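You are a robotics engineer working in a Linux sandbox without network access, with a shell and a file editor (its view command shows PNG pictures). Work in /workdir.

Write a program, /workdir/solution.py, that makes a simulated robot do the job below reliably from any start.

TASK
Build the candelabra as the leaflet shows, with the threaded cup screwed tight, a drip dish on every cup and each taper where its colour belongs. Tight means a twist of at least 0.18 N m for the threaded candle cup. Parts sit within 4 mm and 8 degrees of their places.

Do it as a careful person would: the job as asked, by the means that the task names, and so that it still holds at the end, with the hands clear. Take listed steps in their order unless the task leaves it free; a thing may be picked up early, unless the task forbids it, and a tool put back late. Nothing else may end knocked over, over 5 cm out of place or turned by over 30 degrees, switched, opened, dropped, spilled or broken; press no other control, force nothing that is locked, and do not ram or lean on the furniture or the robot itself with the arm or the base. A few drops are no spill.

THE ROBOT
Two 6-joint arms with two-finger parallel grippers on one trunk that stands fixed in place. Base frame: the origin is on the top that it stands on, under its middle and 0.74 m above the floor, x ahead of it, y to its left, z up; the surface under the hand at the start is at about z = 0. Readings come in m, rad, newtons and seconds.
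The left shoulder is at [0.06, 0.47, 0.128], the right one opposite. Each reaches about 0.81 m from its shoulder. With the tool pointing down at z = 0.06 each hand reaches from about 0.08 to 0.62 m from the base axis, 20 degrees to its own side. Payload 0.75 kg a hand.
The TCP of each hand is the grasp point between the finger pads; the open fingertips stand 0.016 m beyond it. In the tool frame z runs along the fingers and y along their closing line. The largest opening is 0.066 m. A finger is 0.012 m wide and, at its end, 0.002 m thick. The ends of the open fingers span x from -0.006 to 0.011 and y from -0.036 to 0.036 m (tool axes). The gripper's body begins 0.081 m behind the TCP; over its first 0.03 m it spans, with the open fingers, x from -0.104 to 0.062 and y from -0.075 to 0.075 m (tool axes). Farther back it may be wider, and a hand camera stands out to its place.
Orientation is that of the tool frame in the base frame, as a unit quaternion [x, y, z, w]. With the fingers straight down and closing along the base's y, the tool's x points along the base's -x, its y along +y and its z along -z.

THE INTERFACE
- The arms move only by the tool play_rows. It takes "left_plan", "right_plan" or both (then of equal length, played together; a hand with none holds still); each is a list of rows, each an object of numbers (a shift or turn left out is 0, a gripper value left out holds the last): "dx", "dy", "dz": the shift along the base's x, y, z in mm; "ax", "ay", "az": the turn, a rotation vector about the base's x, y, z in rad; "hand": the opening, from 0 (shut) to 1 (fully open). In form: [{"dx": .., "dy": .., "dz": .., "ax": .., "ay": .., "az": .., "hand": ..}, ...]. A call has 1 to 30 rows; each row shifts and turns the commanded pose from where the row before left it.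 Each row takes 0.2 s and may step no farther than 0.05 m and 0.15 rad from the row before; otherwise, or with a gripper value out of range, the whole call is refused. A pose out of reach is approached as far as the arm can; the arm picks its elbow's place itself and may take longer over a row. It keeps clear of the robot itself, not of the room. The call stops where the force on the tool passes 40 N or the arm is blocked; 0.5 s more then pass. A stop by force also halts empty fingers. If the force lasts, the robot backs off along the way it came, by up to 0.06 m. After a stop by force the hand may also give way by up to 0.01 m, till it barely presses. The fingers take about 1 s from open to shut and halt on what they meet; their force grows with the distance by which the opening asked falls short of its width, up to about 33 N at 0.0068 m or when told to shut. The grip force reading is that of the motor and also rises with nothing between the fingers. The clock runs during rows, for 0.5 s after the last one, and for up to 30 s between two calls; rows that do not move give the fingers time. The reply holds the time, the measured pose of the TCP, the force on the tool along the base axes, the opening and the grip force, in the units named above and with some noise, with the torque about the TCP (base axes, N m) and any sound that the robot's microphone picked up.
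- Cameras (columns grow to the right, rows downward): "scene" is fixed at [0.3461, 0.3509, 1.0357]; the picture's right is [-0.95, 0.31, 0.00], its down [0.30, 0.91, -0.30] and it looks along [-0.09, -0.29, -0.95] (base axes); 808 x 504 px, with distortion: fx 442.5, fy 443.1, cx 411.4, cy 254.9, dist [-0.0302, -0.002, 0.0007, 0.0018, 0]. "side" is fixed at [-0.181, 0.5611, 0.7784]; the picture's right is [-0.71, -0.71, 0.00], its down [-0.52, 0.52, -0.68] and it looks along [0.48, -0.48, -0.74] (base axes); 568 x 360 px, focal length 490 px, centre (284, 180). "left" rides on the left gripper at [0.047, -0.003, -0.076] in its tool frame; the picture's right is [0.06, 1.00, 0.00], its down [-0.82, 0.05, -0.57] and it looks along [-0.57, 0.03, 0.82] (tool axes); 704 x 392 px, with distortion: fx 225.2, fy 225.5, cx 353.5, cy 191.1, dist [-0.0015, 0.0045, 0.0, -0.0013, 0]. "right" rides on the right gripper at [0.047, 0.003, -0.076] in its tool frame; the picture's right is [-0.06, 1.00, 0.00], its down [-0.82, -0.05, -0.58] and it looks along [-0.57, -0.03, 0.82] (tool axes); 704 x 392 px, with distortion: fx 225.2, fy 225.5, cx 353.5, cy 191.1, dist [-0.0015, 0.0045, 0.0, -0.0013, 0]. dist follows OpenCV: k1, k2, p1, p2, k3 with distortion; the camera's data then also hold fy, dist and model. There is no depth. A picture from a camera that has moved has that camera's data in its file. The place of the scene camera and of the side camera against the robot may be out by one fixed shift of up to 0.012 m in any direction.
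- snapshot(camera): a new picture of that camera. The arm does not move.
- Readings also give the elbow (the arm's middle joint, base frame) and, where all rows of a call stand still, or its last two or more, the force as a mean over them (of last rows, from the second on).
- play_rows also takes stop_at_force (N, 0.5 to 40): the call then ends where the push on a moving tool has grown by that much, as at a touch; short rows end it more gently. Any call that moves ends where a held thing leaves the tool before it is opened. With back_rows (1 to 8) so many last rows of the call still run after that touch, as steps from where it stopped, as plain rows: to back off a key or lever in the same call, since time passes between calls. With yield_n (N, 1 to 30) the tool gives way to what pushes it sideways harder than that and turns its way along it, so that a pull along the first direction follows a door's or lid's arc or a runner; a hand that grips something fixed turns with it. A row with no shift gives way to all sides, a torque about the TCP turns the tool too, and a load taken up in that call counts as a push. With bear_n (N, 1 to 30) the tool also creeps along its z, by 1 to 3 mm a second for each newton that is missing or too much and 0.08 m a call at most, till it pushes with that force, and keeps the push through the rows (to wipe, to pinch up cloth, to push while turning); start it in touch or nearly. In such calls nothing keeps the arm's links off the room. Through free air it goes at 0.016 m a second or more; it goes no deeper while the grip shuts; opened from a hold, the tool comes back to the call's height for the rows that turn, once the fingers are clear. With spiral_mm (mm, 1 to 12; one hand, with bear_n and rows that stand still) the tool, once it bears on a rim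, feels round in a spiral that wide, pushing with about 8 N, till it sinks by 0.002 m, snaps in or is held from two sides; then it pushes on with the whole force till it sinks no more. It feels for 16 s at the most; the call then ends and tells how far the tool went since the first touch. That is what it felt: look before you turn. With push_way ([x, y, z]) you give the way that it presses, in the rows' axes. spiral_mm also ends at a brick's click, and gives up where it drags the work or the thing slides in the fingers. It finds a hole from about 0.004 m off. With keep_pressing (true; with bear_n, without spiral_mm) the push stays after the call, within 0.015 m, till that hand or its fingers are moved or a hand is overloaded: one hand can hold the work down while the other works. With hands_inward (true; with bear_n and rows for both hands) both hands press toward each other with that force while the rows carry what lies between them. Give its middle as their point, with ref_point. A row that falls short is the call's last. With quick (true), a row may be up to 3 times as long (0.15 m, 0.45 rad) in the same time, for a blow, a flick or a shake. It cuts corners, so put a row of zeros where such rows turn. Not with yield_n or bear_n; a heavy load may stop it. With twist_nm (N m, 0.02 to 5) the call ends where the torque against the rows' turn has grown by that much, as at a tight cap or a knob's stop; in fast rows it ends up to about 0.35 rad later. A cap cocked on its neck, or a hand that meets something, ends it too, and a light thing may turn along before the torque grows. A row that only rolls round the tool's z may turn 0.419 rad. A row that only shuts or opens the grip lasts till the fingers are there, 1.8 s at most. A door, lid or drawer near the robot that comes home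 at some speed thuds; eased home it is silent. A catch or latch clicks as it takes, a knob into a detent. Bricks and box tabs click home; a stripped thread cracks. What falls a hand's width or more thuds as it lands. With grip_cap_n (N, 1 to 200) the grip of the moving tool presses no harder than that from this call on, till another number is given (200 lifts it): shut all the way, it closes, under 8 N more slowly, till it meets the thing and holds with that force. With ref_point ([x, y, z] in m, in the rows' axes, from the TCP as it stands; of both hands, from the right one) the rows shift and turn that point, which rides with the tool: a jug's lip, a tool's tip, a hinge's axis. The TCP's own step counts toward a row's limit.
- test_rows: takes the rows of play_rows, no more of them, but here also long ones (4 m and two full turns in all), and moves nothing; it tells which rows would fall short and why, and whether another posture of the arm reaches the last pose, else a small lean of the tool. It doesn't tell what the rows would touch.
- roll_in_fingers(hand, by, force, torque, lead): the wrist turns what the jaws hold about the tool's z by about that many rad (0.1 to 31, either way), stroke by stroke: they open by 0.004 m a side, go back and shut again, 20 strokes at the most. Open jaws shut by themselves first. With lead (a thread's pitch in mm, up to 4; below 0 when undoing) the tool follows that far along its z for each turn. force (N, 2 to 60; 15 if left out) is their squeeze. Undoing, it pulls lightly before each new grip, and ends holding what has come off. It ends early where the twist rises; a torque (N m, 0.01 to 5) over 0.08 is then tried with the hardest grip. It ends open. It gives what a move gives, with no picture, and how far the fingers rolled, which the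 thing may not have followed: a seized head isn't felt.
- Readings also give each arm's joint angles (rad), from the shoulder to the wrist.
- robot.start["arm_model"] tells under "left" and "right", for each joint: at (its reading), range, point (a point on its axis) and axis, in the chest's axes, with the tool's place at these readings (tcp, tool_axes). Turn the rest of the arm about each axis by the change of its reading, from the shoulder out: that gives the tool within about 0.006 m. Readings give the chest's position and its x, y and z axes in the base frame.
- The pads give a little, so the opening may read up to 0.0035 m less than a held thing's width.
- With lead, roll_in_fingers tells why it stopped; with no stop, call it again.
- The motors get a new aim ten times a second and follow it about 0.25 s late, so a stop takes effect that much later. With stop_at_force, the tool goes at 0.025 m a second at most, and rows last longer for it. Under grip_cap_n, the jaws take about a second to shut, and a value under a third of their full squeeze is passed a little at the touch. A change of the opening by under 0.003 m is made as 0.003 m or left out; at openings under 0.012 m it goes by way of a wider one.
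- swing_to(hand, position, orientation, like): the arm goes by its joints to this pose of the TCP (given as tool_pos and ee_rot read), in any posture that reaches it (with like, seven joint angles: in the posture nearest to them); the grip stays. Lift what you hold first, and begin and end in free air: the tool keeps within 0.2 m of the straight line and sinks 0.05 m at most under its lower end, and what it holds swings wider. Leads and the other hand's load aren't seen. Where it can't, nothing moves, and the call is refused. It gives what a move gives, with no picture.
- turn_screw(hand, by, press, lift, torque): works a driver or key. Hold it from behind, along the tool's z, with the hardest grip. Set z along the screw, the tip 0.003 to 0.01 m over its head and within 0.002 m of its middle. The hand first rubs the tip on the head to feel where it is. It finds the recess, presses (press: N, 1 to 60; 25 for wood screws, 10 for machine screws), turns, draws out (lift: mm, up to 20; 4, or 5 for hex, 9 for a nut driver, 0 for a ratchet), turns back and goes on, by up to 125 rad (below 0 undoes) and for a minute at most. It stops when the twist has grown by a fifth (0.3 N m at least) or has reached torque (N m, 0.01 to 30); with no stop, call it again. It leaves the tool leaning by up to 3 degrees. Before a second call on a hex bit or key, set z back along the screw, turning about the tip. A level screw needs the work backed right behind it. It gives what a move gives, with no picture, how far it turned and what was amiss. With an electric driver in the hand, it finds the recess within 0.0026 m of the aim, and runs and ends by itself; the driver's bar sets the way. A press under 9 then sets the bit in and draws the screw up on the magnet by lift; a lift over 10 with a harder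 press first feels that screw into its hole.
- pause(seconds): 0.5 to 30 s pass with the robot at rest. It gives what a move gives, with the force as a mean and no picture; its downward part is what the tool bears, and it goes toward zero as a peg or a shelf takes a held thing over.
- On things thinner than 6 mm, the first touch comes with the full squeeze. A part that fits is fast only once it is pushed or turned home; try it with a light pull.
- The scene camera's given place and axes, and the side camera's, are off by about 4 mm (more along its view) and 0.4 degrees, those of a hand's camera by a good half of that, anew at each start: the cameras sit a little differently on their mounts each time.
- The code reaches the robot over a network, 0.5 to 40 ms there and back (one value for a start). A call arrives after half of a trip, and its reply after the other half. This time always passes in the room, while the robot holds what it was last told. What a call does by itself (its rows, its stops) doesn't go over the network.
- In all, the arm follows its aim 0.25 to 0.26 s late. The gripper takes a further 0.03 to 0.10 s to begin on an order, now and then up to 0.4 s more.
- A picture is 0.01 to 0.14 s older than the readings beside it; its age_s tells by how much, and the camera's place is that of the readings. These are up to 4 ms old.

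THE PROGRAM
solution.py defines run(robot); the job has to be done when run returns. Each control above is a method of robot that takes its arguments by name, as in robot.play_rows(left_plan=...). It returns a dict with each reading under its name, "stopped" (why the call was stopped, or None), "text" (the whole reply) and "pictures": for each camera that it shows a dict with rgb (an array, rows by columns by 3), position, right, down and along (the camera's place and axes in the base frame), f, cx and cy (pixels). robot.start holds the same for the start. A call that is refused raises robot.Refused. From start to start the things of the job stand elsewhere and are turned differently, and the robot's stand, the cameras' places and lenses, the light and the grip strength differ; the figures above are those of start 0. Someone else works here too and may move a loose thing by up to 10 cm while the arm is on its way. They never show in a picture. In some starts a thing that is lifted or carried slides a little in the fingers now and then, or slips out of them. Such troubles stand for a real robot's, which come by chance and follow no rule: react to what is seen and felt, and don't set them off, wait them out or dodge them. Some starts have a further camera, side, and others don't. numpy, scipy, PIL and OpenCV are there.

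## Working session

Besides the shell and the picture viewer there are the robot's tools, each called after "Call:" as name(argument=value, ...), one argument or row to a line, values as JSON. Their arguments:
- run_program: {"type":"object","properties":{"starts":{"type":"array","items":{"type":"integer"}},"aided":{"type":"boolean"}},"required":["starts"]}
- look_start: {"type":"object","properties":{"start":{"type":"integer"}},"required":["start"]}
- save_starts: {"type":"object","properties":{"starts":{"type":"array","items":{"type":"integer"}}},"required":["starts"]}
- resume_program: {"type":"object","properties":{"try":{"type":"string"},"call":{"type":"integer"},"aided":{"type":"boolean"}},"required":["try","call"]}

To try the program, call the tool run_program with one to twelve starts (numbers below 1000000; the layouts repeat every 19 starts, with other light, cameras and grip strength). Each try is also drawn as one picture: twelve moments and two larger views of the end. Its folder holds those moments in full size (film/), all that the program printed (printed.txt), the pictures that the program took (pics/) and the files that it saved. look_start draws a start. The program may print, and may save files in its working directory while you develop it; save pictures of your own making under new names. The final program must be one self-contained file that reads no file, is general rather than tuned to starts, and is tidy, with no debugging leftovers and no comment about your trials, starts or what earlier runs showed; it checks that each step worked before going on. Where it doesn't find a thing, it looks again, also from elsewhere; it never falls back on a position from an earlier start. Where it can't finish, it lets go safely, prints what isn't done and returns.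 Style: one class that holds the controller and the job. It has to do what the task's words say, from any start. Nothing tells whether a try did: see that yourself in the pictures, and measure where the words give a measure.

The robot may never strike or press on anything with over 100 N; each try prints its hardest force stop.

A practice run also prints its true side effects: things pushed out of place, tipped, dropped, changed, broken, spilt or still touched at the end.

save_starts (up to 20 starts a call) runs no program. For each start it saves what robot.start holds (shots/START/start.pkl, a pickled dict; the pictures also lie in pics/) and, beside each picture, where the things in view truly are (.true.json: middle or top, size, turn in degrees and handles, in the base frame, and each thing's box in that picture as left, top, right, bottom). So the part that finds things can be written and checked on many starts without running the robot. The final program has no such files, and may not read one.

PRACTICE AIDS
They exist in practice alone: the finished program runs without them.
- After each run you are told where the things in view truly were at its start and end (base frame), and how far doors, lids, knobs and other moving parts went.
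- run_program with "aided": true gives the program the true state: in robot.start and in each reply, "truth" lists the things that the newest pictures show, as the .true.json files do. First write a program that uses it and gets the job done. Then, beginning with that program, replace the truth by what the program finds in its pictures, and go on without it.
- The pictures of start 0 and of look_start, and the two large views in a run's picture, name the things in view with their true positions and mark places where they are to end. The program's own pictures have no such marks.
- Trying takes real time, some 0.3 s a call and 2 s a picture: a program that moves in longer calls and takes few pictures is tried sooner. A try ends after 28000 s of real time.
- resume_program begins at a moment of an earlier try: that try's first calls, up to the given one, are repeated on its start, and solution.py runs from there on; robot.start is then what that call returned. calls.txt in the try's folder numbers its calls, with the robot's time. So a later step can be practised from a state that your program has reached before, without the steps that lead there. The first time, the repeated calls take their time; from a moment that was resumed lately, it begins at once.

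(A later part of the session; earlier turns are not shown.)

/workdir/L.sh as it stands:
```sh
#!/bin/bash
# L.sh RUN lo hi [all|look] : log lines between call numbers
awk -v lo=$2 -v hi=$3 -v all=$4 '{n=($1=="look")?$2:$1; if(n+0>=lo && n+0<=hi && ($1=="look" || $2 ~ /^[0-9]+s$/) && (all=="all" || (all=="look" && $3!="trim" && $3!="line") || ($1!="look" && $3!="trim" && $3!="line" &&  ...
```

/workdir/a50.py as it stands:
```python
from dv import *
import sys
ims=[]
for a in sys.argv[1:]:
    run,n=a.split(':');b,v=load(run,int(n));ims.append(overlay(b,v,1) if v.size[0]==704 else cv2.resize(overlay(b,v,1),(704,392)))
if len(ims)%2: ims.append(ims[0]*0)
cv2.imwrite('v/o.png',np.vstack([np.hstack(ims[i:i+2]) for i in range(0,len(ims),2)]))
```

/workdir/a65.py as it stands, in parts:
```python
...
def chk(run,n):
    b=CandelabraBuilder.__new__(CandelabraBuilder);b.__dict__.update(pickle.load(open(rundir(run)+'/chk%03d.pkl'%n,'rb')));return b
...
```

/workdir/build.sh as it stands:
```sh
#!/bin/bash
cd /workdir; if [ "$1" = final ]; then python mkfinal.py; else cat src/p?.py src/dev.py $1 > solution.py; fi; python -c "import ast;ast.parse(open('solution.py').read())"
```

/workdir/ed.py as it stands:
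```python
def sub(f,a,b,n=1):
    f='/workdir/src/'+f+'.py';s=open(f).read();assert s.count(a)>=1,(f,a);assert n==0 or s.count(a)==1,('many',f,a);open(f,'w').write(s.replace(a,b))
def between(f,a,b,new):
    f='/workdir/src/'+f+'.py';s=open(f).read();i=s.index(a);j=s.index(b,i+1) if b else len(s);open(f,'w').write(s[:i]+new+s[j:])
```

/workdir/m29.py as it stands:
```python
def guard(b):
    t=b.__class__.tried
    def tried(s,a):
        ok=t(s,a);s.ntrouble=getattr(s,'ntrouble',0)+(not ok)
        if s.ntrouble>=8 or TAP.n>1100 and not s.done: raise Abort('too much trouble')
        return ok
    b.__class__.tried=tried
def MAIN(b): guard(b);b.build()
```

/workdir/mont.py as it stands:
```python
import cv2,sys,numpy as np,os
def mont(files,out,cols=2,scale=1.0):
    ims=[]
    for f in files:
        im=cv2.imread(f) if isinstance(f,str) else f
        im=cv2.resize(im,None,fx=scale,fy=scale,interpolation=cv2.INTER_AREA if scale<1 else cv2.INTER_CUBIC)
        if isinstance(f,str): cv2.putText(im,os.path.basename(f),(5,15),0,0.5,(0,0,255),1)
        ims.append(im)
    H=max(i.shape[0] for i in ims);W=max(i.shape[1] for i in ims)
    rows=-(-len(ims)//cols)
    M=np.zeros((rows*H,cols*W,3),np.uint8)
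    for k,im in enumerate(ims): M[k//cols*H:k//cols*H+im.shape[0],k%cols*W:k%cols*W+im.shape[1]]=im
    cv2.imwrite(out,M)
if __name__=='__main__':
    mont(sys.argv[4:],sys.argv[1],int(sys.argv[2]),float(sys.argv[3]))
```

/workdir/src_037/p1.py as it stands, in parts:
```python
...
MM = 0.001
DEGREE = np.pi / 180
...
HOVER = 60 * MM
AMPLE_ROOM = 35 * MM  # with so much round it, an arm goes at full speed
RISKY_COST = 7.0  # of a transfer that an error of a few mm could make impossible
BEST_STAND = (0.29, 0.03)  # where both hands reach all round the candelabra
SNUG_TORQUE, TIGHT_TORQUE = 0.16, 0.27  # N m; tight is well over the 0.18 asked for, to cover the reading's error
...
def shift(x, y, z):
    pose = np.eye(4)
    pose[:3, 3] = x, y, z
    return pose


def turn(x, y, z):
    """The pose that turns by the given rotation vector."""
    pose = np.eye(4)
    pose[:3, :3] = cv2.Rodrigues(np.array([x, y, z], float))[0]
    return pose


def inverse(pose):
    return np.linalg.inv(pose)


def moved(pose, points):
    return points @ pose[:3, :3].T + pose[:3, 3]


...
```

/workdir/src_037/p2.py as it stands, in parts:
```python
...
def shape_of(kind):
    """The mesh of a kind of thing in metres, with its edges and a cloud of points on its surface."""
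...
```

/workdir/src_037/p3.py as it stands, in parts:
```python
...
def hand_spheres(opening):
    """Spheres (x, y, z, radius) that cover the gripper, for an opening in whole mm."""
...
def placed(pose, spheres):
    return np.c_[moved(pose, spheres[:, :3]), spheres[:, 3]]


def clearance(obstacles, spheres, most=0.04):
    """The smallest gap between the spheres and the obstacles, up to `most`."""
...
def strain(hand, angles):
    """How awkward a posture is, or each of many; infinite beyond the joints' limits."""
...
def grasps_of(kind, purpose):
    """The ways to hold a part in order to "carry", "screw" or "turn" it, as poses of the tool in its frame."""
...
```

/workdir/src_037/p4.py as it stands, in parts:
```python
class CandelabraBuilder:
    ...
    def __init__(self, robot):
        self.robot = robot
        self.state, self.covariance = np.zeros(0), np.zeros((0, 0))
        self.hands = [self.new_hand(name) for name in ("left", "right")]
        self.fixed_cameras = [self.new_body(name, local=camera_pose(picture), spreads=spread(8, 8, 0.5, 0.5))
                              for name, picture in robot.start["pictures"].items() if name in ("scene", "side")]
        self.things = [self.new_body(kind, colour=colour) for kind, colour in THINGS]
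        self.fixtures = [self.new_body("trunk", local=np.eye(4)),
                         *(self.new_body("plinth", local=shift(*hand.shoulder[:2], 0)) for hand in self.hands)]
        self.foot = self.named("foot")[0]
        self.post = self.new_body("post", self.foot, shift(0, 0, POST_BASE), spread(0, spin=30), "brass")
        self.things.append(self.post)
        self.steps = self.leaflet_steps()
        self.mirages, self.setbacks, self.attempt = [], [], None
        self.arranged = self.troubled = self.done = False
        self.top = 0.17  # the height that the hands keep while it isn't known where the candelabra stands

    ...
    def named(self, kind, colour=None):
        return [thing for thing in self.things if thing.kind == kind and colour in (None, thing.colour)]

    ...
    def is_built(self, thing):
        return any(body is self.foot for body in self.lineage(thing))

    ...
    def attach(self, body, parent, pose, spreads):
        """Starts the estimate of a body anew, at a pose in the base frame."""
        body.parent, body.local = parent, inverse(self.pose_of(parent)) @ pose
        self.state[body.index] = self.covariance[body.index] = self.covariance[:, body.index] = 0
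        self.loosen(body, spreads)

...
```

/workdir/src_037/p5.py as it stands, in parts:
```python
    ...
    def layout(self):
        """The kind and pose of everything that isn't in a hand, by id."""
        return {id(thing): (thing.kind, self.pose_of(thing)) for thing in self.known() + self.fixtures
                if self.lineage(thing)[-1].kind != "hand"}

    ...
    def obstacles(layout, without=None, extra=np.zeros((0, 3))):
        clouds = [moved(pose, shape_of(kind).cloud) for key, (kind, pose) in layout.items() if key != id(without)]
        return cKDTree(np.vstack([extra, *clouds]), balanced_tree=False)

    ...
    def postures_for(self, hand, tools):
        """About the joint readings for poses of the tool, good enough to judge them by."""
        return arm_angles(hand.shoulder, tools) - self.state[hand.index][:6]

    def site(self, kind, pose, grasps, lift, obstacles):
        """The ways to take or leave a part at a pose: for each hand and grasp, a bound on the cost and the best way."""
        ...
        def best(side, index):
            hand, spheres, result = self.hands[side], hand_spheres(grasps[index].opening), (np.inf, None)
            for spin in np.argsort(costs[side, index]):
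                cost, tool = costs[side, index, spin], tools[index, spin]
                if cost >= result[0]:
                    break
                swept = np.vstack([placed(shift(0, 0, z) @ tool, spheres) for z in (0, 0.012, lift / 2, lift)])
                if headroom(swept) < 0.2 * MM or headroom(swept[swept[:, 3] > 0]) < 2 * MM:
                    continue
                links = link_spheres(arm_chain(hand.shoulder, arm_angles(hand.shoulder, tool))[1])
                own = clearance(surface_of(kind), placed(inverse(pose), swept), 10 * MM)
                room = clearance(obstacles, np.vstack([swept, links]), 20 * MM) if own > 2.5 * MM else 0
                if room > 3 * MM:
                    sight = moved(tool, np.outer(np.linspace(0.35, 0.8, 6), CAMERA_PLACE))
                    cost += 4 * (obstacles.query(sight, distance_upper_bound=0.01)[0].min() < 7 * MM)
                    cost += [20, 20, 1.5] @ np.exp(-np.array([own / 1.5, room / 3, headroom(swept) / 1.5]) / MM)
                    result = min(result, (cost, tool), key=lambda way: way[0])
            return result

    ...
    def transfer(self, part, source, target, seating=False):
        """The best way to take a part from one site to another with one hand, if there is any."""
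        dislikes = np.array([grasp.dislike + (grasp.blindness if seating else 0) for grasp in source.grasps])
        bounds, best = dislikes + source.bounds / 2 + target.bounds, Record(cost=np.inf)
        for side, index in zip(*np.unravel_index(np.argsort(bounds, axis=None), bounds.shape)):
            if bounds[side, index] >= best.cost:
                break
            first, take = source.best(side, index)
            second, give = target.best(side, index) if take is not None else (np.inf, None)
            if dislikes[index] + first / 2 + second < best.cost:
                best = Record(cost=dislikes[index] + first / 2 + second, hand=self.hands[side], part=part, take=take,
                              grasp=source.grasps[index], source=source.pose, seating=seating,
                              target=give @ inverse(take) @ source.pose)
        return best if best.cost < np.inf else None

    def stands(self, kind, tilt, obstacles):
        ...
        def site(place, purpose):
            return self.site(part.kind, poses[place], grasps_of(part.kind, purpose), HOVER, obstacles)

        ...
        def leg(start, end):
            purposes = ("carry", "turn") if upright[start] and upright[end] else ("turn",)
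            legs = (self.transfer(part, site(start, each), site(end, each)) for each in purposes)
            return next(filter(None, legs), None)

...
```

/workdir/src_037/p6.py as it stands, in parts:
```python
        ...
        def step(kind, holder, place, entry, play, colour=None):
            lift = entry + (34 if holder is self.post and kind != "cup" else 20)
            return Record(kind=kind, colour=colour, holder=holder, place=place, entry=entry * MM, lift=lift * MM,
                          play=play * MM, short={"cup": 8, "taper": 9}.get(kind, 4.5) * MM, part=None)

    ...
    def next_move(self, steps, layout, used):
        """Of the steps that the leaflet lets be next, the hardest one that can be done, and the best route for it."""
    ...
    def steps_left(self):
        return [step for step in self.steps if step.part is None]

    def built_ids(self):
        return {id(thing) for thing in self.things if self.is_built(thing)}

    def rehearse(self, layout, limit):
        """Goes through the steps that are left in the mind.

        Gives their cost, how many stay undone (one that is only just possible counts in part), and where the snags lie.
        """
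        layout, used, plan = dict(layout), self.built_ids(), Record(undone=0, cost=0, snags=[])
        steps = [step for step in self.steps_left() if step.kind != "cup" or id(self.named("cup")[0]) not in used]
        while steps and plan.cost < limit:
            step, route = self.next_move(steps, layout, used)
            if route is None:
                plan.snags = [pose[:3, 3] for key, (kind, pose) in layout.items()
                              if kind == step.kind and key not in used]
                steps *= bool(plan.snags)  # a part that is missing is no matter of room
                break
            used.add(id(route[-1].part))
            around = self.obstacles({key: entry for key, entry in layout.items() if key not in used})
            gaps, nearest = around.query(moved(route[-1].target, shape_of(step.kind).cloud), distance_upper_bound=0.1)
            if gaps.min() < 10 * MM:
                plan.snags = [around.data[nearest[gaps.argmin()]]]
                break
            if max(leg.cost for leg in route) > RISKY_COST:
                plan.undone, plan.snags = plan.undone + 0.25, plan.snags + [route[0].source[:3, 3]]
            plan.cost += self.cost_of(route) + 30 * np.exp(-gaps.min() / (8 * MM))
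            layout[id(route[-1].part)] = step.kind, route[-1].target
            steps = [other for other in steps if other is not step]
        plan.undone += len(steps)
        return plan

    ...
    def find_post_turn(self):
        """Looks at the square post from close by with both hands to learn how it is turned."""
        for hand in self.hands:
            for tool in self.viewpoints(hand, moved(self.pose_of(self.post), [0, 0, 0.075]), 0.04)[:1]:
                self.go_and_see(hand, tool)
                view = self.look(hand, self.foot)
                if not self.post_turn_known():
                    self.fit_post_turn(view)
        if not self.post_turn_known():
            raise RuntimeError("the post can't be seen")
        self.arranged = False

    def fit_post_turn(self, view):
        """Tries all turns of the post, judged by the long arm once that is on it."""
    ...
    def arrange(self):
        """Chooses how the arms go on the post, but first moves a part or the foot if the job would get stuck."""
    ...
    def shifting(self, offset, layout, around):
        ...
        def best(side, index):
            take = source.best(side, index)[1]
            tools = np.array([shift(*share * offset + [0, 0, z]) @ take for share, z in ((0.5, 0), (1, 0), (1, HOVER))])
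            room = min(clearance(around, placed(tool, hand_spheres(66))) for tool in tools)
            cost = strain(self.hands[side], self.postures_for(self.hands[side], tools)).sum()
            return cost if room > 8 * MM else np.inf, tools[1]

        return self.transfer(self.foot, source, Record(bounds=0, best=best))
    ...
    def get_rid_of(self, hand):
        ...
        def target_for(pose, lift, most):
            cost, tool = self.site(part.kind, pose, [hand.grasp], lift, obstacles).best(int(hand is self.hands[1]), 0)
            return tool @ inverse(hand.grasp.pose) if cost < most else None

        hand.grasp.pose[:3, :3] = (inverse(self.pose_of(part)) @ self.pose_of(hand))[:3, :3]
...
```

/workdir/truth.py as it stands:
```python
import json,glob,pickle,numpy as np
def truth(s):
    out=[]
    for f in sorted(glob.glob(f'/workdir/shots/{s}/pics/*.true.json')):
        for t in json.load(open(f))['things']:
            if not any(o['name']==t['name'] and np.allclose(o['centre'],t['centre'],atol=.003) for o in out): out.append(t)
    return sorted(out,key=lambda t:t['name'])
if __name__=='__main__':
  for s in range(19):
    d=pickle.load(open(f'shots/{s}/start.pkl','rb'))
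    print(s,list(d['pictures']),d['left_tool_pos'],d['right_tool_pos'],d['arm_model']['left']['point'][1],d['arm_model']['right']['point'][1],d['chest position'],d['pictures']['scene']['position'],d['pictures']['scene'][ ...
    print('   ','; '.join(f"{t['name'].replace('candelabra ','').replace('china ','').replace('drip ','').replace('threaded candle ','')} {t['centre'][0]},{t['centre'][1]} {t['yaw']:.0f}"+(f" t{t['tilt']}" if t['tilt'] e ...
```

```bash
cd /workdir && cat a13.py P.sh; cat > b1.py <<'E'
from a65 import *
b=chk('037_start41',468);L=b.layout()
p=[d for d in b.named('dish') if not b.is_built(d)][0];P=L[id(p)][1]
G=grasps_of('dish','carry');rows=[]
trees={k:(kind,cKDTree(moved(pose,shape_of(kind).cloud))) for k,(kind,pose) in L.items() if k!=id(p)}
ob=b.obstacles(L,without=p)
for h in b.hands:
  for g in G:
    for a in range(0,360,3):
        t=P@turn(0,0,a*DEGREE)@g.pose
        st=sum(strain(h,b.postures_for(h,shift(0,0,z)@t)) for z in (0,HOVER))
        if st==np.inf: continue
        sw=np.vstack([placed(shift(0,0,z)@t,hand_spheres(g.opening)) for z in (0,.012,.03,.06)])
        r=clearance(ob,sw,.02)
        if r>-.001: rows.append((r,h.name,np.degrees(np.arccos(-t[2,2])),np.degrees(np.arctan2(t[1,2],t[0,2])),st,sw))
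rows.sort(key=lambda r:-r[0])
for r in rows[:12]:
    sw=r[5];near=sorted([(round(clearance(T,sw[(sw[:,3]>0)==f],.03)*1000,1),k,'body' if f else 'finger') for k,T in trees.values() for f in(0,1)])[:3]
    print('%.1f %s tilt %.0f az %.0f st %.1f'%(r[0]*1000,*r[1:5]),near)
E
python b1.py
```

```text
from dv import *
LEAF=pickle.load(open('leaf.pkl','rb'))
def true_builder(s):
    d=pickle.load(open(f'shots/{s}/start.pkl','rb'));b=CandelabraBuilder(Record(start=d));T=truth(s)
    for th in b.things:
        c=[t for t in T if t['name']==tname(th)]
        if not c: continue
        t=c[0];T.remove(t);P=turn(0,0,t['yaw']*DEGREE)@(turn(0,-np.pi/2,0) if t['tilt']>45 else np.eye(4));P[:3,3]=t['centre']-P[:3,2]*t['size'][2]/2
        if th.kind=='taper':
            P[2,3]=.008
            if th.colour=='cream': b.attach(b.named('rack')[0],None,shift(0,0,-.008)@P,np.zeros(6))
        b.attach(th,None,P,np.zeros(6))
    if s in LEAF: b.attach(b.named('leaflet')[0],None,LEAF[s],np.zeros(6))
    return b
def plan(b):
    L=b.layout();used=b.built_ids();out=[];steps=b.steps_left()
    while steps:
        t0=time.time();st,r=b.next_move(steps,L,used);steps=[x for x in steps if x is not st]
        p=r[-1].part if r else [p for p in b.named(st.kind,st.colour) if id(p) not in used][0]
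        P=L[id(st.holder)][1]@st.place;used.add(id(p));room=b.obstacles({k:e for k,e in L.items() if k not in used}).query(moved(P,shape_of(st.kind).cloud))[0].min()
        out.append((st.colour or st.kind)[:2]+':'+('+'.join('%s%.0f/%.1f'%(l.hand.name[0],np.degrees(np.arccos(-l.grasp.pose[2,2]))*-np.sign(l.grasp.pose[2,0]),l.cost) for l in r) if r else 'XXXX%s'%L[id(p)][1][:2,3])+('(room%.0f)'%(room*1e3) if room<.02 else '')+('[%.0fs]'%(time.time()-t0) if time.time()-t0>3 else ''))
        L[id(p)]=(st.kind,P)
    return ' '.join(out)
def arranged(b,out):
    for t in b.things: t.seen_closely=True
    b.note=lambda *v:out.append('%s q%.0f u%.2f %.0f;'%(np.round(v[1]*100).tolist(),*v[2:]) if v[0]=='prospect' else 'REMEDY %s %s->%s'%(v[1],np.round(v[2][:2]*100).tolist(),np.round(v[3][:2]*100).tolist()))
    b.drag_foot=b.carry_out=lambda l:b.attach(l.part,None,l.target,np.zeros(6))
    for i in range(5):
        if not b.arranged: b.arrange()
if __name__=='__main__':
  for s in eval(sys.argv[1]):
    b=true_builder(s);out=[];t0=time.time();arranged(b,out)
    print(s,' '.join(out),'%.0fs\n    '%(time.time()-t0),plan(b),flush=True)
#!/bin/bash
cd /workdir; python -c "import dv"; export OMP_NUM_THREADS=1 OPENBLAS_NUM_THREADS=1
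timeout 540 python a13.py "list($1)[::2]" > v/a.txt 2>&1 & timeout 540 python a13.py "list($1)[1::2]" > v/b.txt 2>&1; wait; cat v/a.txt v/b.txt | cut -c1-420
4.2 right tilt 27 az 83 st 1.5 [(np.float64(4.2), 'dish', 'body'), (np.float64(4.9), 'taper', 'body'), (np.float64(14.0), 'dish', 'finger')]
3.4 right tilt 27 az 86 st 1.7 [(np.float64(3.4), 'taper', 'body'), (np.float64(7.3), 'dish', 'body'), (np.float64(17.0), 'dish', 'finger')]
2.2 right tilt 46 az 111 st 3.5 [(np.float64(2.2), 'taper', 'body'), (np.float64(3.7), 'rack', 'finger'), (np.float64(14.3), 'taper', 'finger')]
1.4 right tilt 52 az 111 st 3.0 [(np.float64(1.4), 'rack', 'finger'), (np.float64(1.7), 'taper', 'body'), (np.float64(9.6), 'rack', 'body')]
1.4 right tilt 27 az 80 st 1.3 [(np.float64(1.4), 'dish', 'body'), (np.float64(5.1), 'taper', 'body'), (np.float64(11.3), 'dish', 'finger')]
-0.0 right tilt 27 az 89 st 2.0 [(np.float64(-0.0), 'taper', 'body'), (np.float64(10.7), 'dish', 'body'), (np.float64(20.3), 'dish', 'finger')]
-0.1 left tilt 40 az -102 st 1.0 [(np.float64(-0.1), 'leaflet', 'body'), (np.float64(14.3), 'leaflet', 'finger'), (np.float64(18.2), 'dish', 'body')]
-0.4 left tilt 15 az -36 st 0.7 [(np.float64(-2.1), 'short arm', 'body'), (np.float64(-0.4), 'dish', 'body'), (np.float64(10.2), 'leaflet', 'finger')]
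-0.4 right tilt 27 az 33 st 0.9 [(np.float64(-13.5), 'short arm', 'body'), (np.float64(-0.4), 'dish', 'body'), (np.float64(4.8), 'taper', 'body')]
-0.8 right tilt 46 az 30 st 1.4 [(np.float64(-13.0), 'dish', 'body'), (np.float64(-12.4), 'short arm', 'body'), (np.float64(-12.4), 'taper', 'body')]
-0.8 right tilt 20 az 29 st 4.0 [(np.float64(-13.4), 'short arm', 'body'), (np.float64(-0.8), 'dish', 'body'), (np.float64(12.6), 'taper', 'body')]
-0.9 left tilt 27 az -116 st 2.8 [(np.float64(-0.9), 'leaflet', 'body'), (np.float64(19.5), 'dish', 'body'), (np.float64(28.5), 'short arm', 'body')]
```

```bash
cd /workdir && ./L.sh 037_start55 410 462 look | cut -c1-200 | head -60; ./L.sh 037_start55 665 760 all | cut -c1-150 | grep -v trim | head -70
```

```text
 look 411 left: foo+88 lon+66 sho+67 cup+83 bea+90 col+75 tap+100 tap+96 tap+100 rac+80 dis+95 dis+87 dis+100
411 796s left [-0.416, 0.328, -0.161]
411 796s CHK
 look 412 scene: foo!93 tap!95 tap!88 tap!77 tap!70 tap!100 dis!83 dis!79 dis!79
412 796s leg dish right 1 2.47 15.08
 look 417 right: lea!54 tap+84 rac!43 dis!86 dis+100
 look 419 right: tap+95 rac+79 dis+98
421 815s grip dish 53.00
 look 423 right: lea!47 tap+82 rac+71 dis+90
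 look 426 right: lea+68 lon+75 sho+75 tap+100 tap+100 rac+70 dis!37 dis+88
 look 428 right: lea+66 lon!55 sho+69 cup!49 tap+99 tap+100 tap+96 rac+71 dis!40 dis+86 MISSING foot
428 826s TROUBLE the foot isn't where it was
428 826s CHK
 look 430 right: lea+75 tap+100 tap+98 rac+61 dis+81 MISSING foot
 look 434 scene: lea+97 tap+100 tap+83 tap+77 tap+70 tap+100 rac+59 dis+80 dis+82 dis+65
 look 435 scene: foo!90 tap!95 tap!83 tap!73 tap!70 tap!100 dis!79 dis!83
 look 439 right: lea!51 dis+94
441 852s down [0.4 -0.5 -1.7 | 0.0 0.0 0.0]
442 853s down [-0.4 -1.4 -1.7 | 0.0 0.0 0.0]
445 856s CHK
 look 445 right: lea!41 dis+100
 look 446 scene: foo!90 tap!100 tap!88 tap!73 tap!70 tap!100 dis!80 dis!83 dis!66
 look 452 left: foo+88 lon+74 sho+83 cup+81 bea+97 col+69 tap+100 tap+87 tap+80 tap+100 rac+87 dis+83 dis+79 dis+87
458 890s CHK
 look 458 right: lea+100 foo+89 lon+59 sho+82 cup+87 bea+78 col+97 dis+93
 look 459 scene: foo!91 tap!38 tap!29 tap!64 tap!4 tap!18 dis!87 dis!87 dis!82
459 890s prospect [0.21, 0.036] 0.00 0.00 42.23
459 890s CHK
 look 460 scene: foo!90 tap!43 tap!29 tap!55 tap!9 tap!18 dis!86 dis!86 dis!82
460 890s leg dish left 1 2.17 27.06
 look 665 scene: foo!92 tap!62 tap!43
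665 1186s leg taper left 1 2.05 26.98
 look 672 left: foo+94 lon+77 tap+98 tap+83 rac!52 dis+70
 look 674 left: foo+99 lon+68 tap+97 rac+84
676 1212s grip taper 17.30
 look 678 left: foo+87 lon+61 tap+99 tap+90 rac!50
 look 681 left: foo+88 lon+87 tap+98 tap+90 rac+56 dis+94
 look 683 left: foo+89 lon+87 tap+100 tap+83 rac!54 dis+94
683 1222s line [2.3 1.2 -6.7 | 0.3 -0.2 -0.6]
 look 689 left: foo+89 lon+62 tap+100 tap+100 rac!55 dis+97
689 1230s line [-0.2 -1.0 1.1 | 0.6 -0.2 -0.9]
 look 692 left: foo+89 lon!44 tap+100 tap+95 rac!55 dis+98
692 1234s line [0.5 -0.2 0.2 | 0.7 -0.1 -0.9]
 look 698 left: foo+91 lon+62 tap+100 tap+95 rac+56 dis+95
698 1242s line [-1.4 -0.1 -0.9 | 1.0 0.0 -1.1]
 look 704 left: foo+88 lon+68 tap+100 tap+83 rac+55 dis+95
704 1250s line [0.9 -0.5 2.5 | 0.9 0.0 -0.9]
 look 709 left: foo+90 lon!52 tap+97 tap+89 rac!53 dis+96
709 1256s line [-0.1 -0.5 1.6 | 1.0 0.2 -0.9]
 look 713 left: foo+88 lon!52 tap+99 tap+100 rac!55 dis+92
713 1261s line [-0.3 -0.4 0.2 | 1.0 0.2 -1.0]
 look 719 left: foo+89 lon+79 tap+95 tap+86 rac+56 dis+96
719 1270s line [0.8 -0.8 1.8 | 0.9 0.1 -1.0]
 look 725 left: foo+89 lon!38 tap+91 tap+88 rac+55 dis+94
725 1278s line [0.5 -0.2 -0.0 | 1.1 0.2 -0.9]
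 look 731 left: foo+88 lon+66 tap+91 tap+93 rac!55 dis+94
731 1286s line [-2.0 -0.1 -0.3 | 1.3 0.4 -1.2]
736 1294s TROUBLE the taper can't be lined up
736 1294s CHK
 look 738 scene: foo!93 tap!65
 look 741 left: foo+81 lon+69 sho+75 cup+85 bea+92 col+55 tap+98 tap+98 tap+98 rac+87 dis+68 dis+93 dis+62 dis+92
 look 743 left: foo+87 lon+76 sho+71 cup+96 bea+86 col!44 tap+94 tap+98 tap+100 tap+97 rac+56 dis+69 dis+98 dis!40 dis+92
743 1302s line [-0.5 -0.7 -6.9 | -0.0 0.1 0.1]
 look 749 left: foo+85 lon+67 sho+68 cup+100 bea+89 col!51 tap+85 tap+96 tap+99 tap+100 rac+61 dis!48 dis+99 dis+92
749 1310s line [-0.1 0.0 -0.0 | -0.1 0.1 -0.1]
750 1312s down [-0.4 1.0 -21.8 | 0.0 0.0 0.0]
751 1312s down [0.9 0.1 -15.5 | 0.0 0.0 0.0]
752 1313s down [0.7 0.9 -11.4 | 0.0 0.0 0.0]
753 1314s down [0.5 0.8 -6.5 | 0.0 0.0 0.0]
754 1315s down [0.7 0.5 -2.0 | 0.0 0.0 0.0]
755 1316s down [0.4 0.8 -0.9 | 0.0 0.0 0.0]
755 1316s lowered 0 [0.4 0.8 -0.9 | 0.2 0.1 0.2]
 look 756 left: foo+83 lon+67 sho+74 bea+79 col+61 tap+76 tap+99 rac+79 dis!37 dis+98 dis+92
756 1316s looked 0 [-0.2 0.2 -0.6 | -0.2 0.4 0.2]
 look 759 left: foo+77 lon+71 sho+74 cup+88 bea+93 col+92 tap+89 tap+91 tap+99 tap+88 rac+97 dis+90 dis+99 dis+73 dis+73 dis+91
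759 1321s left [-0.155, 0.158, -0.254]
759 1321s CHK
 look 760 scene: foo!92 tap!57
760 1321s leg taper right 1 0.58 14.80
```

```bash
cd /workdir && (./P.sh 'range(19)' > v/plan_before.txt; true) && python - <<'E'
from ed import *
sub('p5',"""                room = clearance(obstacles, np.vstack([swept, links]), 20 * MM) if own > 2.5 * MM else 0
""","""                slim = np.c_[swept[:, :3], np.maximum(swept[:, 3] - self.daring, 0)]
                room = clearance(obstacles, np.vstack([slim, links]), 20 * MM) if own > 2.5 * MM else 0
""")
sub('p5',"""            if dislikes[index] + first / 2 + second < best.cost:
                best = Record(cost=dislikes[index] + first / 2 + second, hand=self.hands[side], part=part, take=take,
                              grasp=source.grasps[index], source=source.pose, seating=seating,
                              target=give @ inverse(take) @ source.pose)
""","""            cost = dislikes[index] + first / 2 + second
            if cost < best.cost:
                best = Record(cost=cost, risky=max(cost, first + 1) > RISKY_COST, hand=self.hands[side], part=part,
                              take=take, grasp=source.grasps[index], source=source.pose, seating=seating,
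                              target=give @ inverse(take) @ source.pose)
""")
sub('p6',"if max(leg.cost for leg in route) > RISKY_COST:","if any(leg.risky for leg in route):")
sub('p6',"""            self.arranged = False
            raise RuntimeError(f"no {step.kind} can be brought to its place")
""","""            self.arranged, self.daring = False, min(self.daring + 1.5 * MM, 6 * MM)
            raise RuntimeError(f"no {step.kind} can be brought to its place")
        self.daring = 0.0
""")
sub('p4',"""        self.top = 0.17  #""","""        self.daring = 0.0  # how much of the margin round the gripper's body is given up since there is no other way
        self.top = 0.17  #""")
E
./build.sh m29.py; ./P.sh 'range(19)' > v/plan_after.txt; grep -v '^  ' v/plan_before.txt | cut -c1-260 | sort -n; echo; grep -v '^  ' v/plan_after.txt | cut -c1-260 | sort -n
```

```text
Still running in the background as job /tmp/bash_jobs.1000/d1ea3cee352a (pid 12505).
```

```bash
cat /tmp/bash_jobs.1000/d1ea3cee352a/stdout /tmp/bash_jobs.1000/d1ea3cee352a/stderr
```

```text
0 [25.0, 7.0] q0 u0.00 75; [25.0, 7.0] q1 u1.25 76; 26s
1 [33.0, 8.0] q0 u6.00 49; [33.0, 8.0] q1 u0.00 86; 19s
2 [28.0, 6.0] q0 u0.00 77; [28.0, 6.0] q1 u1.00 77; 28s
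3 [30.0, 0.0] q0 u11.00 14; [30.0, 0.0] q1 u11.00 15; [30.0, 4.0] q0 u6.00 38; [30.0, 4.0] q1 u0.00 74; REMEDY foot [30.0, 0.0]->[30.0, 4.0] [30.0, 4.0] q0 u6.00 38; [30.0, 4.0] q1 u0.00 74; 42s
4 [31.0, 7.0] q0 u0.00 78; [31.0, 7.0] q1 u2.25 79; 23s
5 [31.0, 12.0] q0 u0.00 81; [31.0, 12.0] q1 u12.00 12; 14s
6 [31.0, -5.0] q0 u0.00 70; [31.0, -5.0] q1 u0.00 69; 21s
7 [23.0, 6.0] q0 u0.25 93; [23.0, 6.0] q1 u0.00 92; 39s
8 [17.0, 5.0] q0 u0.00 76; [17.0, 5.0] q1 u1.00 76; [21.0, 5.0] q0 u0.00 76; [21.0, 5.0] q1 u0.00 69; REMEDY foot [17.0, 5.0]->[21.0, 5.0] [21.0, 5.0] q0 u0.00 76; [21.0, 5.0] q1 u0.00 69; 79s
9 [31.0, -6.0] q0 u0.00 70; [31.0, -6.0] q1 u11.00 19; 12s
10 [28.0, -1.0] q0 u11.00 20; [28.0, -1.0] q1 u0.00 76; [28.0, 3.0] q0 u0.00 74; [28.0, 3.0] q1 u0.00 71; REMEDY foot [28.0, -1.0]->[28.0, 3.0] [28.0, 3.0] q0 u0.00 74; [28.0, 3.0] q1 u0.00 71; 61s
11 [26.0, 13.0] q0 u0.00 83; [26.0, 13.0] q1 u0.00 84; 24s
12 [37.0, 6.0] q0 u0.00 76; [37.0, 6.0] q1 u10.00 29; 14s
13 [32.0, 12.0] q0 u10.00 34; [32.0, 12.0] q1 u0.25 96; [32.0, 12.0] q0 u10.00 34; [32.0, 12.0] q1 u0.00 86; REMEDY dish [16.0, 10.0]->[40.0, 32.0] [32.0, 12.0] q0 u10.00 34; [32.0, 12.0] q1 u0.00 86; 66s
14 [42.0, 5.0] q0 u15.00 0; [42.0, 5.0] q1 u11.00 15; [34.0, 5.0] q0 u0.00 81; [34.0, 5.0] q1 u0.00 81; REMEDY foot [42.0, 5.0]->[34.0, 5.0] [34.0, 5.0] q0 u0.00 81; [34.0, 5.0] q1 u0.00 81; 41s
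15 [36.0, 8.0] q0 u9.00 31; [36.0, 8.0] q1 u0.25 98; [36.0, 8.0] q0 u9.00 31; [36.0, 8.0] q1 u0.00 89; REMEDY bead [48.0, 7.0]->[46.0, 28.0] [36.0, 8.0] q0 u9.00 31; [36.0, 8.0] q1 u0.00 89; 59s
16 [23.0, -6.0] q0 u15.00 0; [23.0, -6.0] q1 u0.00 68; 7s
17 [17.0, 4.0] q0 u11.00 17; [17.0, 4.0] q1 u11.00 16; [21.0, 4.0] q0 u0.25 86; [21.0, 4.0] q1 u0.00 81; REMEDY foot [17.0, 4.0]->[21.0, 4.0] [21.0, 4.0] q0 u0.25 86; [21.0, 4.0] q1 u0.00 81; 91s
18 [27.0, -4.0] q0 u15.00 0; [27.0, -4.0] q1 u0.00 76; 11s

0 [25.0, 7.0] q0 u0.25 75; [25.0, 7.0] q1 u0.25 78; [25.0, 7.0] q0 u0.00 78; [25.0, 7.0] q1 u0.25 78; REMEDY dish [24.0, -17.0]->[54.0, -46.0] [25.0, 7.0] q0 u0.00 78; [25.0, 7.0] q1 u0.25 78; 72s
1 [33.0, 8.0] q0 u6.00 49; [33.0, 8.0] q1 u0.00 86; 15s
2 [28.0, 6.0] q0 u0.00 77; [28.0, 6.0] q1 u1.00 77; 24s
3 [30.0, 0.0] q0 u11.00 14; [30.0, 0.0] q1 u11.00 15; [30.0, 4.0] q0 u6.00 38; [30.0, 4.0] q1 u0.50 74; [28.0, 4.0] q0 u6.25 41; [28.0, 4.0] q1 u0.00 74; REMEDY foot [30.0, 0.0]->[28.0, 4.0] [28.0, 4.0] q0 u6.25 41; [28.0, 4.0] q1 u0.00 74; 49s
4 [31.0, 7.0] q0 u0.25 78; [31.0, 7.0] q1 u0.25 87; [31.0, 7.0] q0 u0.00 73; [31.0, 7.0] q1 u0.00 74; REMEDY dish [12.0, 4.0]->[44.0, 46.0] [31.0, 7.0] q0 u0.00 73; [31.0, 7.0] q1 u0.00 74; 57s
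5 [31.0, 12.0] q0 u0.00 81; [31.0, 12.0] q1 u12.00 12; 11s
6 [31.0, -5.0] q0 u0.25 70; [31.0, -5.0] q1 u0.00 69; 18s
7 [23.0, 6.0] q0 u0.25 93; [23.0, 6.0] q1 u0.00 92; 29s
8 [17.0, 5.0] q0 u0.00 76; [17.0, 5.0] q1 u1.00 76; [21.0, 5.0] q0 u0.25 76; [21.0, 5.0] q1 u0.00 69; REMEDY foot [17.0, 5.0]->[21.0, 5.0] [21.0, 5.0] q0 u0.25 76; [21.0, 5.0] q1 u0.00 69; 74s
9 [31.0, -6.0] q0 u0.00 70; [31.0, -6.0] q1 u11.00 19; 11s
10 [28.0, -1.0] q0 u11.00 20; [28.0, -1.0] q1 u0.50 76; [28.0, 3.0] q0 u0.00 74; [28.0, 3.0] q1 u0.00 71; REMEDY foot [28.0, -1.0]->[28.0, 3.0] [28.0, 3.0] q0 u0.00 74; [28.0, 3.0] q1 u0.00 71; 62s
11 [26.0, 13.0] q0 u0.00 83; [26.0, 13.0] q1 u0.00 84; 19s
12 [37.0, 6.0] q0 u0.00 76; [37.0, 6.0] q1 u10.00 29; 15s
13 [32.0, 12.0] q0 u10.00 34; [32.0, 12.0] q1 u0.25 96; [32.0, 12.0] q0 u10.00 34; [32.0, 12.0] q1 u0.00 86; REMEDY dish [16.0, 10.0]->[40.0, 32.0] [32.0, 12.0] q0 u10.00 34; [32.0, 12.0] q1 u0.00 86; 66s
14 [42.0, 5.0] q0 u15.00 0; [42.0, 5.0] q1 u11.00 15; [34.0, 5.0] q0 u0.00 81; [34.0, 5.0] q1 u0.00 81; REMEDY foot [42.0, 5.0]->[34.0, 5.0] [34.0, 5.0] q0 u0.00 81; [34.0, 5.0] q1 u0.00 81; 44s
15 [36.0, 8.0] q0 u9.00 31; [36.0, 8.0] q1 u0.25 98; [36.0, 8.0] q0 u9.00 31; [36.0, 8.0] q1 u0.00 89; REMEDY bead [48.0, 7.0]->[46.0, 28.0] [36.0, 8.0] q0 u9.00 31; [36.0, 8.0] q1 u0.00 89; 66s
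16 [23.0, -6.0] q0 u15.00 0; [23.0, -6.0] q1 u0.00 68; 8s
18 [27.0, -4.0] q0 u15.00 0; [27.0, -4.0] q1 u0.00 76; 12s
```

```bash
cd /workdir && python - <<'E'
from ed import *
sub('p5',"""            hand, spheres, result = self.hands[side], hand_spheres(grasps[index].opening), (np.inf, None)
""","""            hand, spheres, result = self.hands[side], hand_spheres(grasps[index].opening), NO_WAY
""")
sub('p5',"""                if cost >= result[0]:
""","""                if cost >= result.cost:
""")
sub('p5',"""                    result = min(result, (cost, tool), key=lambda way: way[0])
""","""                    result = Record(cost=cost, tool=tool, room=room) if cost < result.cost else result
""")
between('p5',"""            first, take = source.best(side, index)
""","""        return best if best.cost < np.inf else None""","""            take = source.best(side, index)
            give = NO_WAY if take is NO_WAY else target.best(side, index)
            cost = dislikes[index] + take.cost / 2 + give.cost
            if cost < best.cost:
                best = Record(cost=cost, risky=cost > RISKY_COST or take.room < RISKY_ROOM, hand=self.hands[side],
                              part=part, take=take.tool, grasp=source.grasps[index], seating=seating,
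                              source=source.pose, target=give.tool @ inverse(take.tool) @ source.pose)
""")
sub('p6',"take = source.best(side, index)[1]","take = source.best(side, index).tool")
sub('p6',"            return cost if room > 8 * MM else np.inf, tools[1]\n","            return Record(cost=cost, tool=tools[1], room=room) if room > 8 * MM else NO_WAY\n")
sub('p6',"""            cost, tool = self.site(part.kind, pose, [hand.grasp], lift, obstacles).best(int(hand is self.hands[1]), 0)
            return tool @ inverse(hand.grasp.pose) if cost < most else None
""","""            way = self.site(part.kind, pose, [hand.grasp], lift, obstacles).best(int(hand is self.hands[1]), 0)
            return way.tool @ inverse(hand.grasp.pose) if way.cost < most else None
""")
sub('p1',"""RISKY_COST = 7.0  # of a transfer that an error of a few mm could make impossible
""","""RISKY_COST, RISKY_ROOM = 7.0, 5 * MM  # of a transfer that an error of a few mm could make impossible
NO_WAY = Record(cost=np.inf)
""")
E
grep -n "\.best(" src/p?.py; ./build.sh m29.py; cat > b2.py <<'E'
from a65 import *
b=chk('037_start41',468);b.note=lambda *v:print(*v)
for d in (0,1.5,3,4.5):
    b.daring=d*MM;t=time.time();st,r=b.next_move(b.steps_left(),b.layout(),b.built_ids());print(d,r and [(l.hand.name,l.cost,l.risky) for l in r],time.time()-t)
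b=chk('037_start41',32);b.daring=0;b.note=lambda *v:print(*v)
b.drag_foot=b.carry_out=lambda l:b.attach(l.part,None,l.target,np.zeros(6))
for t in b.things: t.seen_closely=True
b.arrange()
b=chk('037_start41',59);b.daring=0;b.note=lambda *v:print(*v)
b.drag_foot=b.carry_out=lambda l:b.attach(l.part,None,l.target,np.zeros(6))
for t in b.things: t.seen_closely=True
b.arrange()
E
python b2.py; ./P.sh '[0,3,4,17,6,10]' | grep -v '^  '
```

```text
src/p5.py:268:            take = source.best(side, index)
src/p5.py:269:            give = NO_WAY if take is NO_WAY else target.best(side, index)
src/p6.py:299:            take = source.best(side, index).tool
src/p6.py:403:            way = self.site(part.kind, pose, [hand.grasp], lift, obstacles).best(int(hand is self.hands[1]), 0)
0 None 2.0571484565734863
1.5 None 1.8706231117248535
3 [('right', np.float64(4.9778820743517835), np.True_)] 0.1437819004058838
4.5 [('right', np.float64(3.7432426183837606), np.True_)] 0.1302165985107422
prospect [0.3 0. ] 0.0 11.0 14.67211435107909
prospect [0.3 0. ] 1.0 11.0 15.400321292041735
prospect [0.3  0.04] 0.0 0.25 70.04082135235653
prospect [0.3  0.04] 1.0 0.5 77.53323996768229
prospect [0.28 0.04] 0.0 0.25 77.14481792807574
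prospect [0.28 0.04] 1.0 0.0 74.11773176187938
remedy foot [0.3 0.  0. ] [0.28 0.04 0.  ] 0
prospect [0.3  0.04] 0.0 0.5 84.2819318084097
prospect [0.3  0.04] 1.0 6.0 38.25225178795957
prospect [0.3  0.04] 0.0 0.25 79.31144700336124
prospect [0.3  0.04] 1.0 6.0 38.170983579985986
prospect [0.3  0.04] 0.0 0.25 79.42347299152442
prospect [0.3  0.04] 1.0 6.0 38.283009568149176
prospect [0.3  0.04] 0.0 0.25 75.43907854313356
prospect [0.3  0.04] 1.0 0.0 65.08988412090639
remedy dish [ 0.48  0.03 -0.  ] [0.42 0.2  0.  ] 0
0 [25.0, 7.0] q0 u0.25 75; [25.0, 7.0] q1 u0.25 78; [25.0, 7.0] q0 u0.00 78; [25.0, 7.0] q1 u0.25 78; REMEDY dish [24.0, -17.0]->[54.0, -46.0] [25.0, 7.0] q0 u0.00 78; [25.0, 7.0] q1 u0.25 78; 70s
4 [31.0, 7.0] q0 u0.25 78; [31.0, 7.0] q1 u0.25 87; [31.0, 7.0] q0 u0.00 73; [31.0, 7.0] q1 u0.00 74; REMEDY dish [12.0, 4.0]->[44.0, 46.0] [31.0, 7.0] q0 u0.00 73; [31.0, 7.0] q1 u0.00 74; 64s
6 [31.0, -5.0] q0 u0.00 70; [31.0, -5.0] q1 u0.00 69; 21s
3 [30.0, 0.0] q0 u11.00 14; [30.0, 0.0] q1 u11.00 15; [30.0, 4.0] q0 u6.00 38; [30.0, 4.0] q1 u0.50 74; [28.0, 4.0] q0 u6.25 41; [28.0, 4.0] q1 u0.00 74; REMEDY foot [30.0, 0.0]->[28.0, 4.0] [28.0, 4.0] q0 u6.25 41; [28.0, 4.0] q1 u0.00 74; 46s
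17 [17.0, 4.0] q0 u11.00 17; [17.0, 4.0] q1 u11.00 16; [21.0, 4.0] q0 u0.25 86; [21.0, 4.0] q1 u0.00 81; REMEDY foot [17.0, 4.0]->[21.0, 4.0] [21.0, 4.0] q0 u0.25 86; [21.0, 4.0] q1 u0.00 81; 99s
10 [28.0, -1.0] q0 u11.00 20; [28.0, -1.0] q1 u0.00 76; [28.0, 3.0] q0 u0.00 74; [28.0, 3.0] q1 u0.00 71; REMEDY foot [28.0, -1.0]->[28.0, 3.0] [28.0, 3.0] q0 u0.00 74; [28.0, 3.0] q1 u0.00 71; 60s
```

```bash
cd /workdir && ./L.sh 037_start51 204 320 look | cut -c1-170 | head -90
```

```text
 look 205 left: foo+93 lon+74 sho+65 bea+97 col+83 tap+97 tap+90 tap+88 tap+73 tap+87 rac+76 dis+91 dis+75 dis+68 pos+66
205 407s left [-0.193, -0.212, 0.072]
205 407s CHK
 look 206 scene: foo!83 cup!56 tap!100 tap!100 tap!100 dis!80 dis!77 dis!91 dis!78 dis!77
206 407s leg cup left 3 2.31 0.58
 look 209 left: lea+99 cup!31 dis+99 MISSING cup
209 415s TROUBLE the cup isn't where it was
209 415s CHK
 look 210 left: lea+99 dis+98 MISSING cup
 look 213 left: lea+67 dis+89 MISSING cup
 look 216 scene: lea+96 foo+87 lon+74 sho+80 bea+85 col+65 tap+69 tap+100 tap+100 rac+58 dis+79 dis+78 dis+95 dis+78 dis+77 pos+58
 look 217 scene: foo!87 cup!52 tap!77 tap!100 tap!100 dis!80 dis!77 dis!95 dis!78 dis!78
217 425s prospect [0.324, 0.112] 0.00 0.00 64.64
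217 425s CHK
 look 218 scene: foo!85 cup!50 tap!85 tap!100 tap!100 dis!80 dis!77 dis!98 dis!78 dis!77
218 425s leg cup left 2 3.04 48.75
 look 222 left: lea+84 cup!25 MISSING cup
222 451s TROUBLE the cup isn't where it was
222 451s CHK
 look 223 left: lea+81 MISSING cup
 look 226 left: lea+72 dis+100 MISSING cup
 look 229 scene: lea+98 foo+86 lon+75 sho+81 bea+85 col+67 tap+77 tap+100 tap+100 rac+56 dis+80 dis+78 dis+98 dis+78 dis+77 pos+58 MISSING cup
 look 230 side: lea+76 foo+65 lon!25 sho!40 tap+92 tap+75 tap+85 tap+100 rac+89 MISSING cup
 look 233 left: lea+70 dis+100 MISSING cup
 look 237 left: dis+89 MISSING cup
 look 243 right: foo+71 tap+82 tap+61 tap+97 rac+77 dis+55 dis+90 MISSING cup
 look 249 left: lon+83 sho!41 tap+62 tap+96 rac+74 dis!90 dis!63 dis+75 dis+91 MISSING cup
 look 255 right: lea!11 foo+95 lon+91 tap+87 MISSING cup
 look 260 left: foo+90 lon!50 sho!44 bea+92 col!0 tap+57 tap+81 tap+62 rac+85 MISSING cup
 look 265 right: lea!26 tap+95 tap+94 tap+97 tap+97 rac+74 dis+65 MISSING cup
 look 270 left: sho!53 tap+97 tap+64 tap+93 tap+85 rac+77 dis+76 dis+74 MISSING cup
 look 276 right: lea+59 foo+84 lon+63 sho+56 bea+91 dis+85 dis!50 MISSING cup
 look 282 left: lea+75 foo+88 lon+86 dis+69 dis+100 MISSING cup
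 look 285 left: lea+69 dis+100
 look 288 scene: foo!84 cup!40 tap!100 tap!100 dis!79 dis!80 dis!97 dis!77 dis!77
288 611s prospect [0.324, 0.112] 0.00 0.00 66.31
288 611s CHK
 look 289 scene: foo!87 cup!35 tap!100 tap!100 dis!79 dis!78 dis!94 dis!77 dis!77
289 611s leg cup left 2 4.68 51.84
 look 293 left: lea+83 cup+74 dis+94
293 637s TROUBLE the cup has moved
293 637s CHK
 look 297 scene: foo!85 cup!60 tap!100 tap!100 dis!79 dis!78 dis!97 dis!77 dis!77
297 647s leg cup left 2 3.66 28.30
 look 301 left: cup+64 dis!93
 look 303 left: cup+95
305 661s grip cup 27.00
 look 307 left: cup+95
 look 310 left: foo+77 cup+86 dis+100
312 673s down [-0.3 -0.0 -7.1 | 0.0 0.0 0.0]
313 674s down [0.0 -0.7 -1.6 | 0.0 0.0 0.0]
314 675s down [1.3 -0.4 -0.2 | 0.0 0.0 0.0]
317 678s CHK
 look 317 left: foo+75 cup+96 dis+100
 look 318 scene: foo!90 cup!78 tap!100 dis!79 dis!79 dis!99 dis!77 dis!77
318 678s leg cup left 1 1.02 0.13
```

```bash
cd /workdir && cat a76.py; cat dv.py | head -50; python a50.py 037_start51:209 037_start51:210 037_start51:222 037_start51:223 037_start51:233 037_start51:293
```

```text
from dv import *
# a76.py kind RUN:n ... zoom on the held (or nearest to the hand) part incl. truth
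kind=sys.argv[1].replace('_',' ');ims=[]
for a in sys.argv[2:]:
  run,*ns=a.split(':')
  for n in map(int,ns):
    b,v=load(run,n);h=v.camera.parent;H=b.pose_of(h)[:3,3];c=b.part_in(h) or min([t for t in b.named(kind) if t.local is not None],key=lambda t:np.linalg.norm(mid(b,t)-H),default=None)
    p=mid(b,c) if c and np.linalg.norm(mid(b,c)-H)<.12 else moved(b.pose_of(h),[0,0,.07]);f=v.fits.get(id(c))
    T=sorted([t for t in v.truth if kind.split()[0] in t['name']],key=lambda t:np.linalg.norm(p-t['centre']))
    print(run[4:],n,np.round(p*1000),c and np.round(b.pose_of(c)[:3,2],2),f and 'agr %.2f sup %.2f n%d tab%.2f col%.2f'%(f.agreement,f.support,f.size,f.table,f.colour),T and (np.round(np.array(T[0]['centre'])*1000).tolist(),T[0].get('tilt')),'gap %.1f'%(h.gap*1000))
    ims.append(zoom(b,v,p,max(.05,1.3*shape_of(kind).radius),240));cv2.putText(ims[-1],str(n),(5,15),0,.5,(0,0,255))
while len(ims)%6: ims.append(ims[0]*0)
cv2.imwrite('v/z.png',np.vstack([np.hstack(ims[i:i+6]) for i in range(0,len(ims),6)]))
import pickle,json,time,sys,glob
for f in sorted(glob.glob('/workdir/src/p?.py')): pass
exec(compile(''.join(open(f).read() for f in sorted(glob.glob('/workdir/src/p?.py'))),'/workdir/all.py','exec'))
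from truth import truth
from mont import mont
np.set_printoptions(precision=2,suppress=True,linewidth=170)
TN={'foot':'candelabra foot','long arm':'long candelabra arm','short arm':'short candelabra arm','bead':'china bead','collar':'china collar','dish':'drip dish','cup':'threaded candle cup'}
def tname(t): return t.colour+' taper' if t.kind=='taper' else TN.get(t.kind)
def terr(T,thing,pose):
    c=moved(pose,shape_of(thing.kind).middle);d=[np.linalg.norm((c-t['centre'])[:2]) for t in T if t['name']==tname(thing)]
    return min(d)*1000 if d else -1
def overlay(b,view,s=1):
    im=cv2.resize(np.uint8(view.image[:,:,::-1]),None,fx=s,fy=s,interpolation=cv2.INTER_CUBIC);S=b.screens(view);E=inverse(b.pose_of(view.camera))
    for t in b.known()+(view.camera.parent.fingers if view.camera.parent else []):
        P=E@b.pose_of(t);l=contour(view,shape_of(t.kind),P,[f for k,f in S.items() if k!=id(t)]);f=view.fits.get(id(t))
        for x,y in (project(view,moved(P,l.points))+.5)*s-.5: im[int(y+.5):int(y+.5)+1+(s>2),int(x+.5):int(x+.5)+1+(s>2)]=(255,0,0) if f is None else (255,0,255) if f.good else (0,0,255)
    return im
import os
def rundir(r): return sorted(glob.glob(f'/workdir/runs/{r}*'))[0] if not os.path.isdir(str(r)) else r
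def load(run,n,study=True):
    d,cam,pic,T=pickle.load(open(f'{rundir(run)}/look{n:03d}.pkl','rb'));b=CandelabraBuilder.__new__(CandelabraBuilder);b.__dict__.update(d)
    pic['rgb']=cv2.imdecode(pic['rgb'],-1);v=make_view(pic);v.camera=cam;v.fits={};v.rgb=pic['rgb'];v.truth=T
    if study: b.study(v)
    return b,v
def looks(run): return sorted(int(f[f.rindex('look')+4:-4]) for f in glob.glob(rundir(run)+'/look*.pkl'))
def zoom(b,v,point,half,size=300,plain=False,flip=False):
    X=moved(inverse(b.pose_of(v.camera)),np.array(point));c=project(v,X);r=half*v.focal[0]/X[2];s=size/2/r
    im=cv2.warpAffine(v.rgb[:,:,::-1],np.array([[s,0,size/2-c[0]*s],[0,s,size/2-c[1]*s]]),(size,size),flags=cv2.INTER_CUBIC)
    if not plain:
      S=b.screens(v);E=inverse(b.pose_of(v.camera))
      for t in b.known()+(v.camera.parent.fingers if v.camera.parent else []):
        P=E@b.pose_of(t);l=contour(v,shape_of(t.kind),P,[f for k,f in S.items() if k!=id(t)]);f=v.fits.get(id(t))
        for (x,y),rim in zip((project(v,moved(P,l.points))-c)*s+size/2,l.rim):
            if 0<x<size-1 and 0<y<size-1: im[int(y):int(y)+2,int(x):int(x)+2]=(255,255,0) if f is None else ((255,0,255) if rim else (255,0,0)) if f.good else (0,0,255)
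    return im
def mid(b,t): return moved(b.pose_of(t),shape_of(t.kind).middle)
_load=load
def load(run,n,study=True):
    b,v=_load(run,n,False)
    for t in b.things: t.__dict__.setdefault('seen_closely',True);t.__dict__.setdefault('step',None)
    b.__dict__.setdefault('top',.17)
    if study: b.study(v)
    return b,v
_load2=load
def load(run,n,study=True):
    b,v=_load2(run,n,False)
    if 'fixtures' not in b.__dict__: b.fixtures=[b.trunk]
    if study: b.study(v)
    return b,v
```

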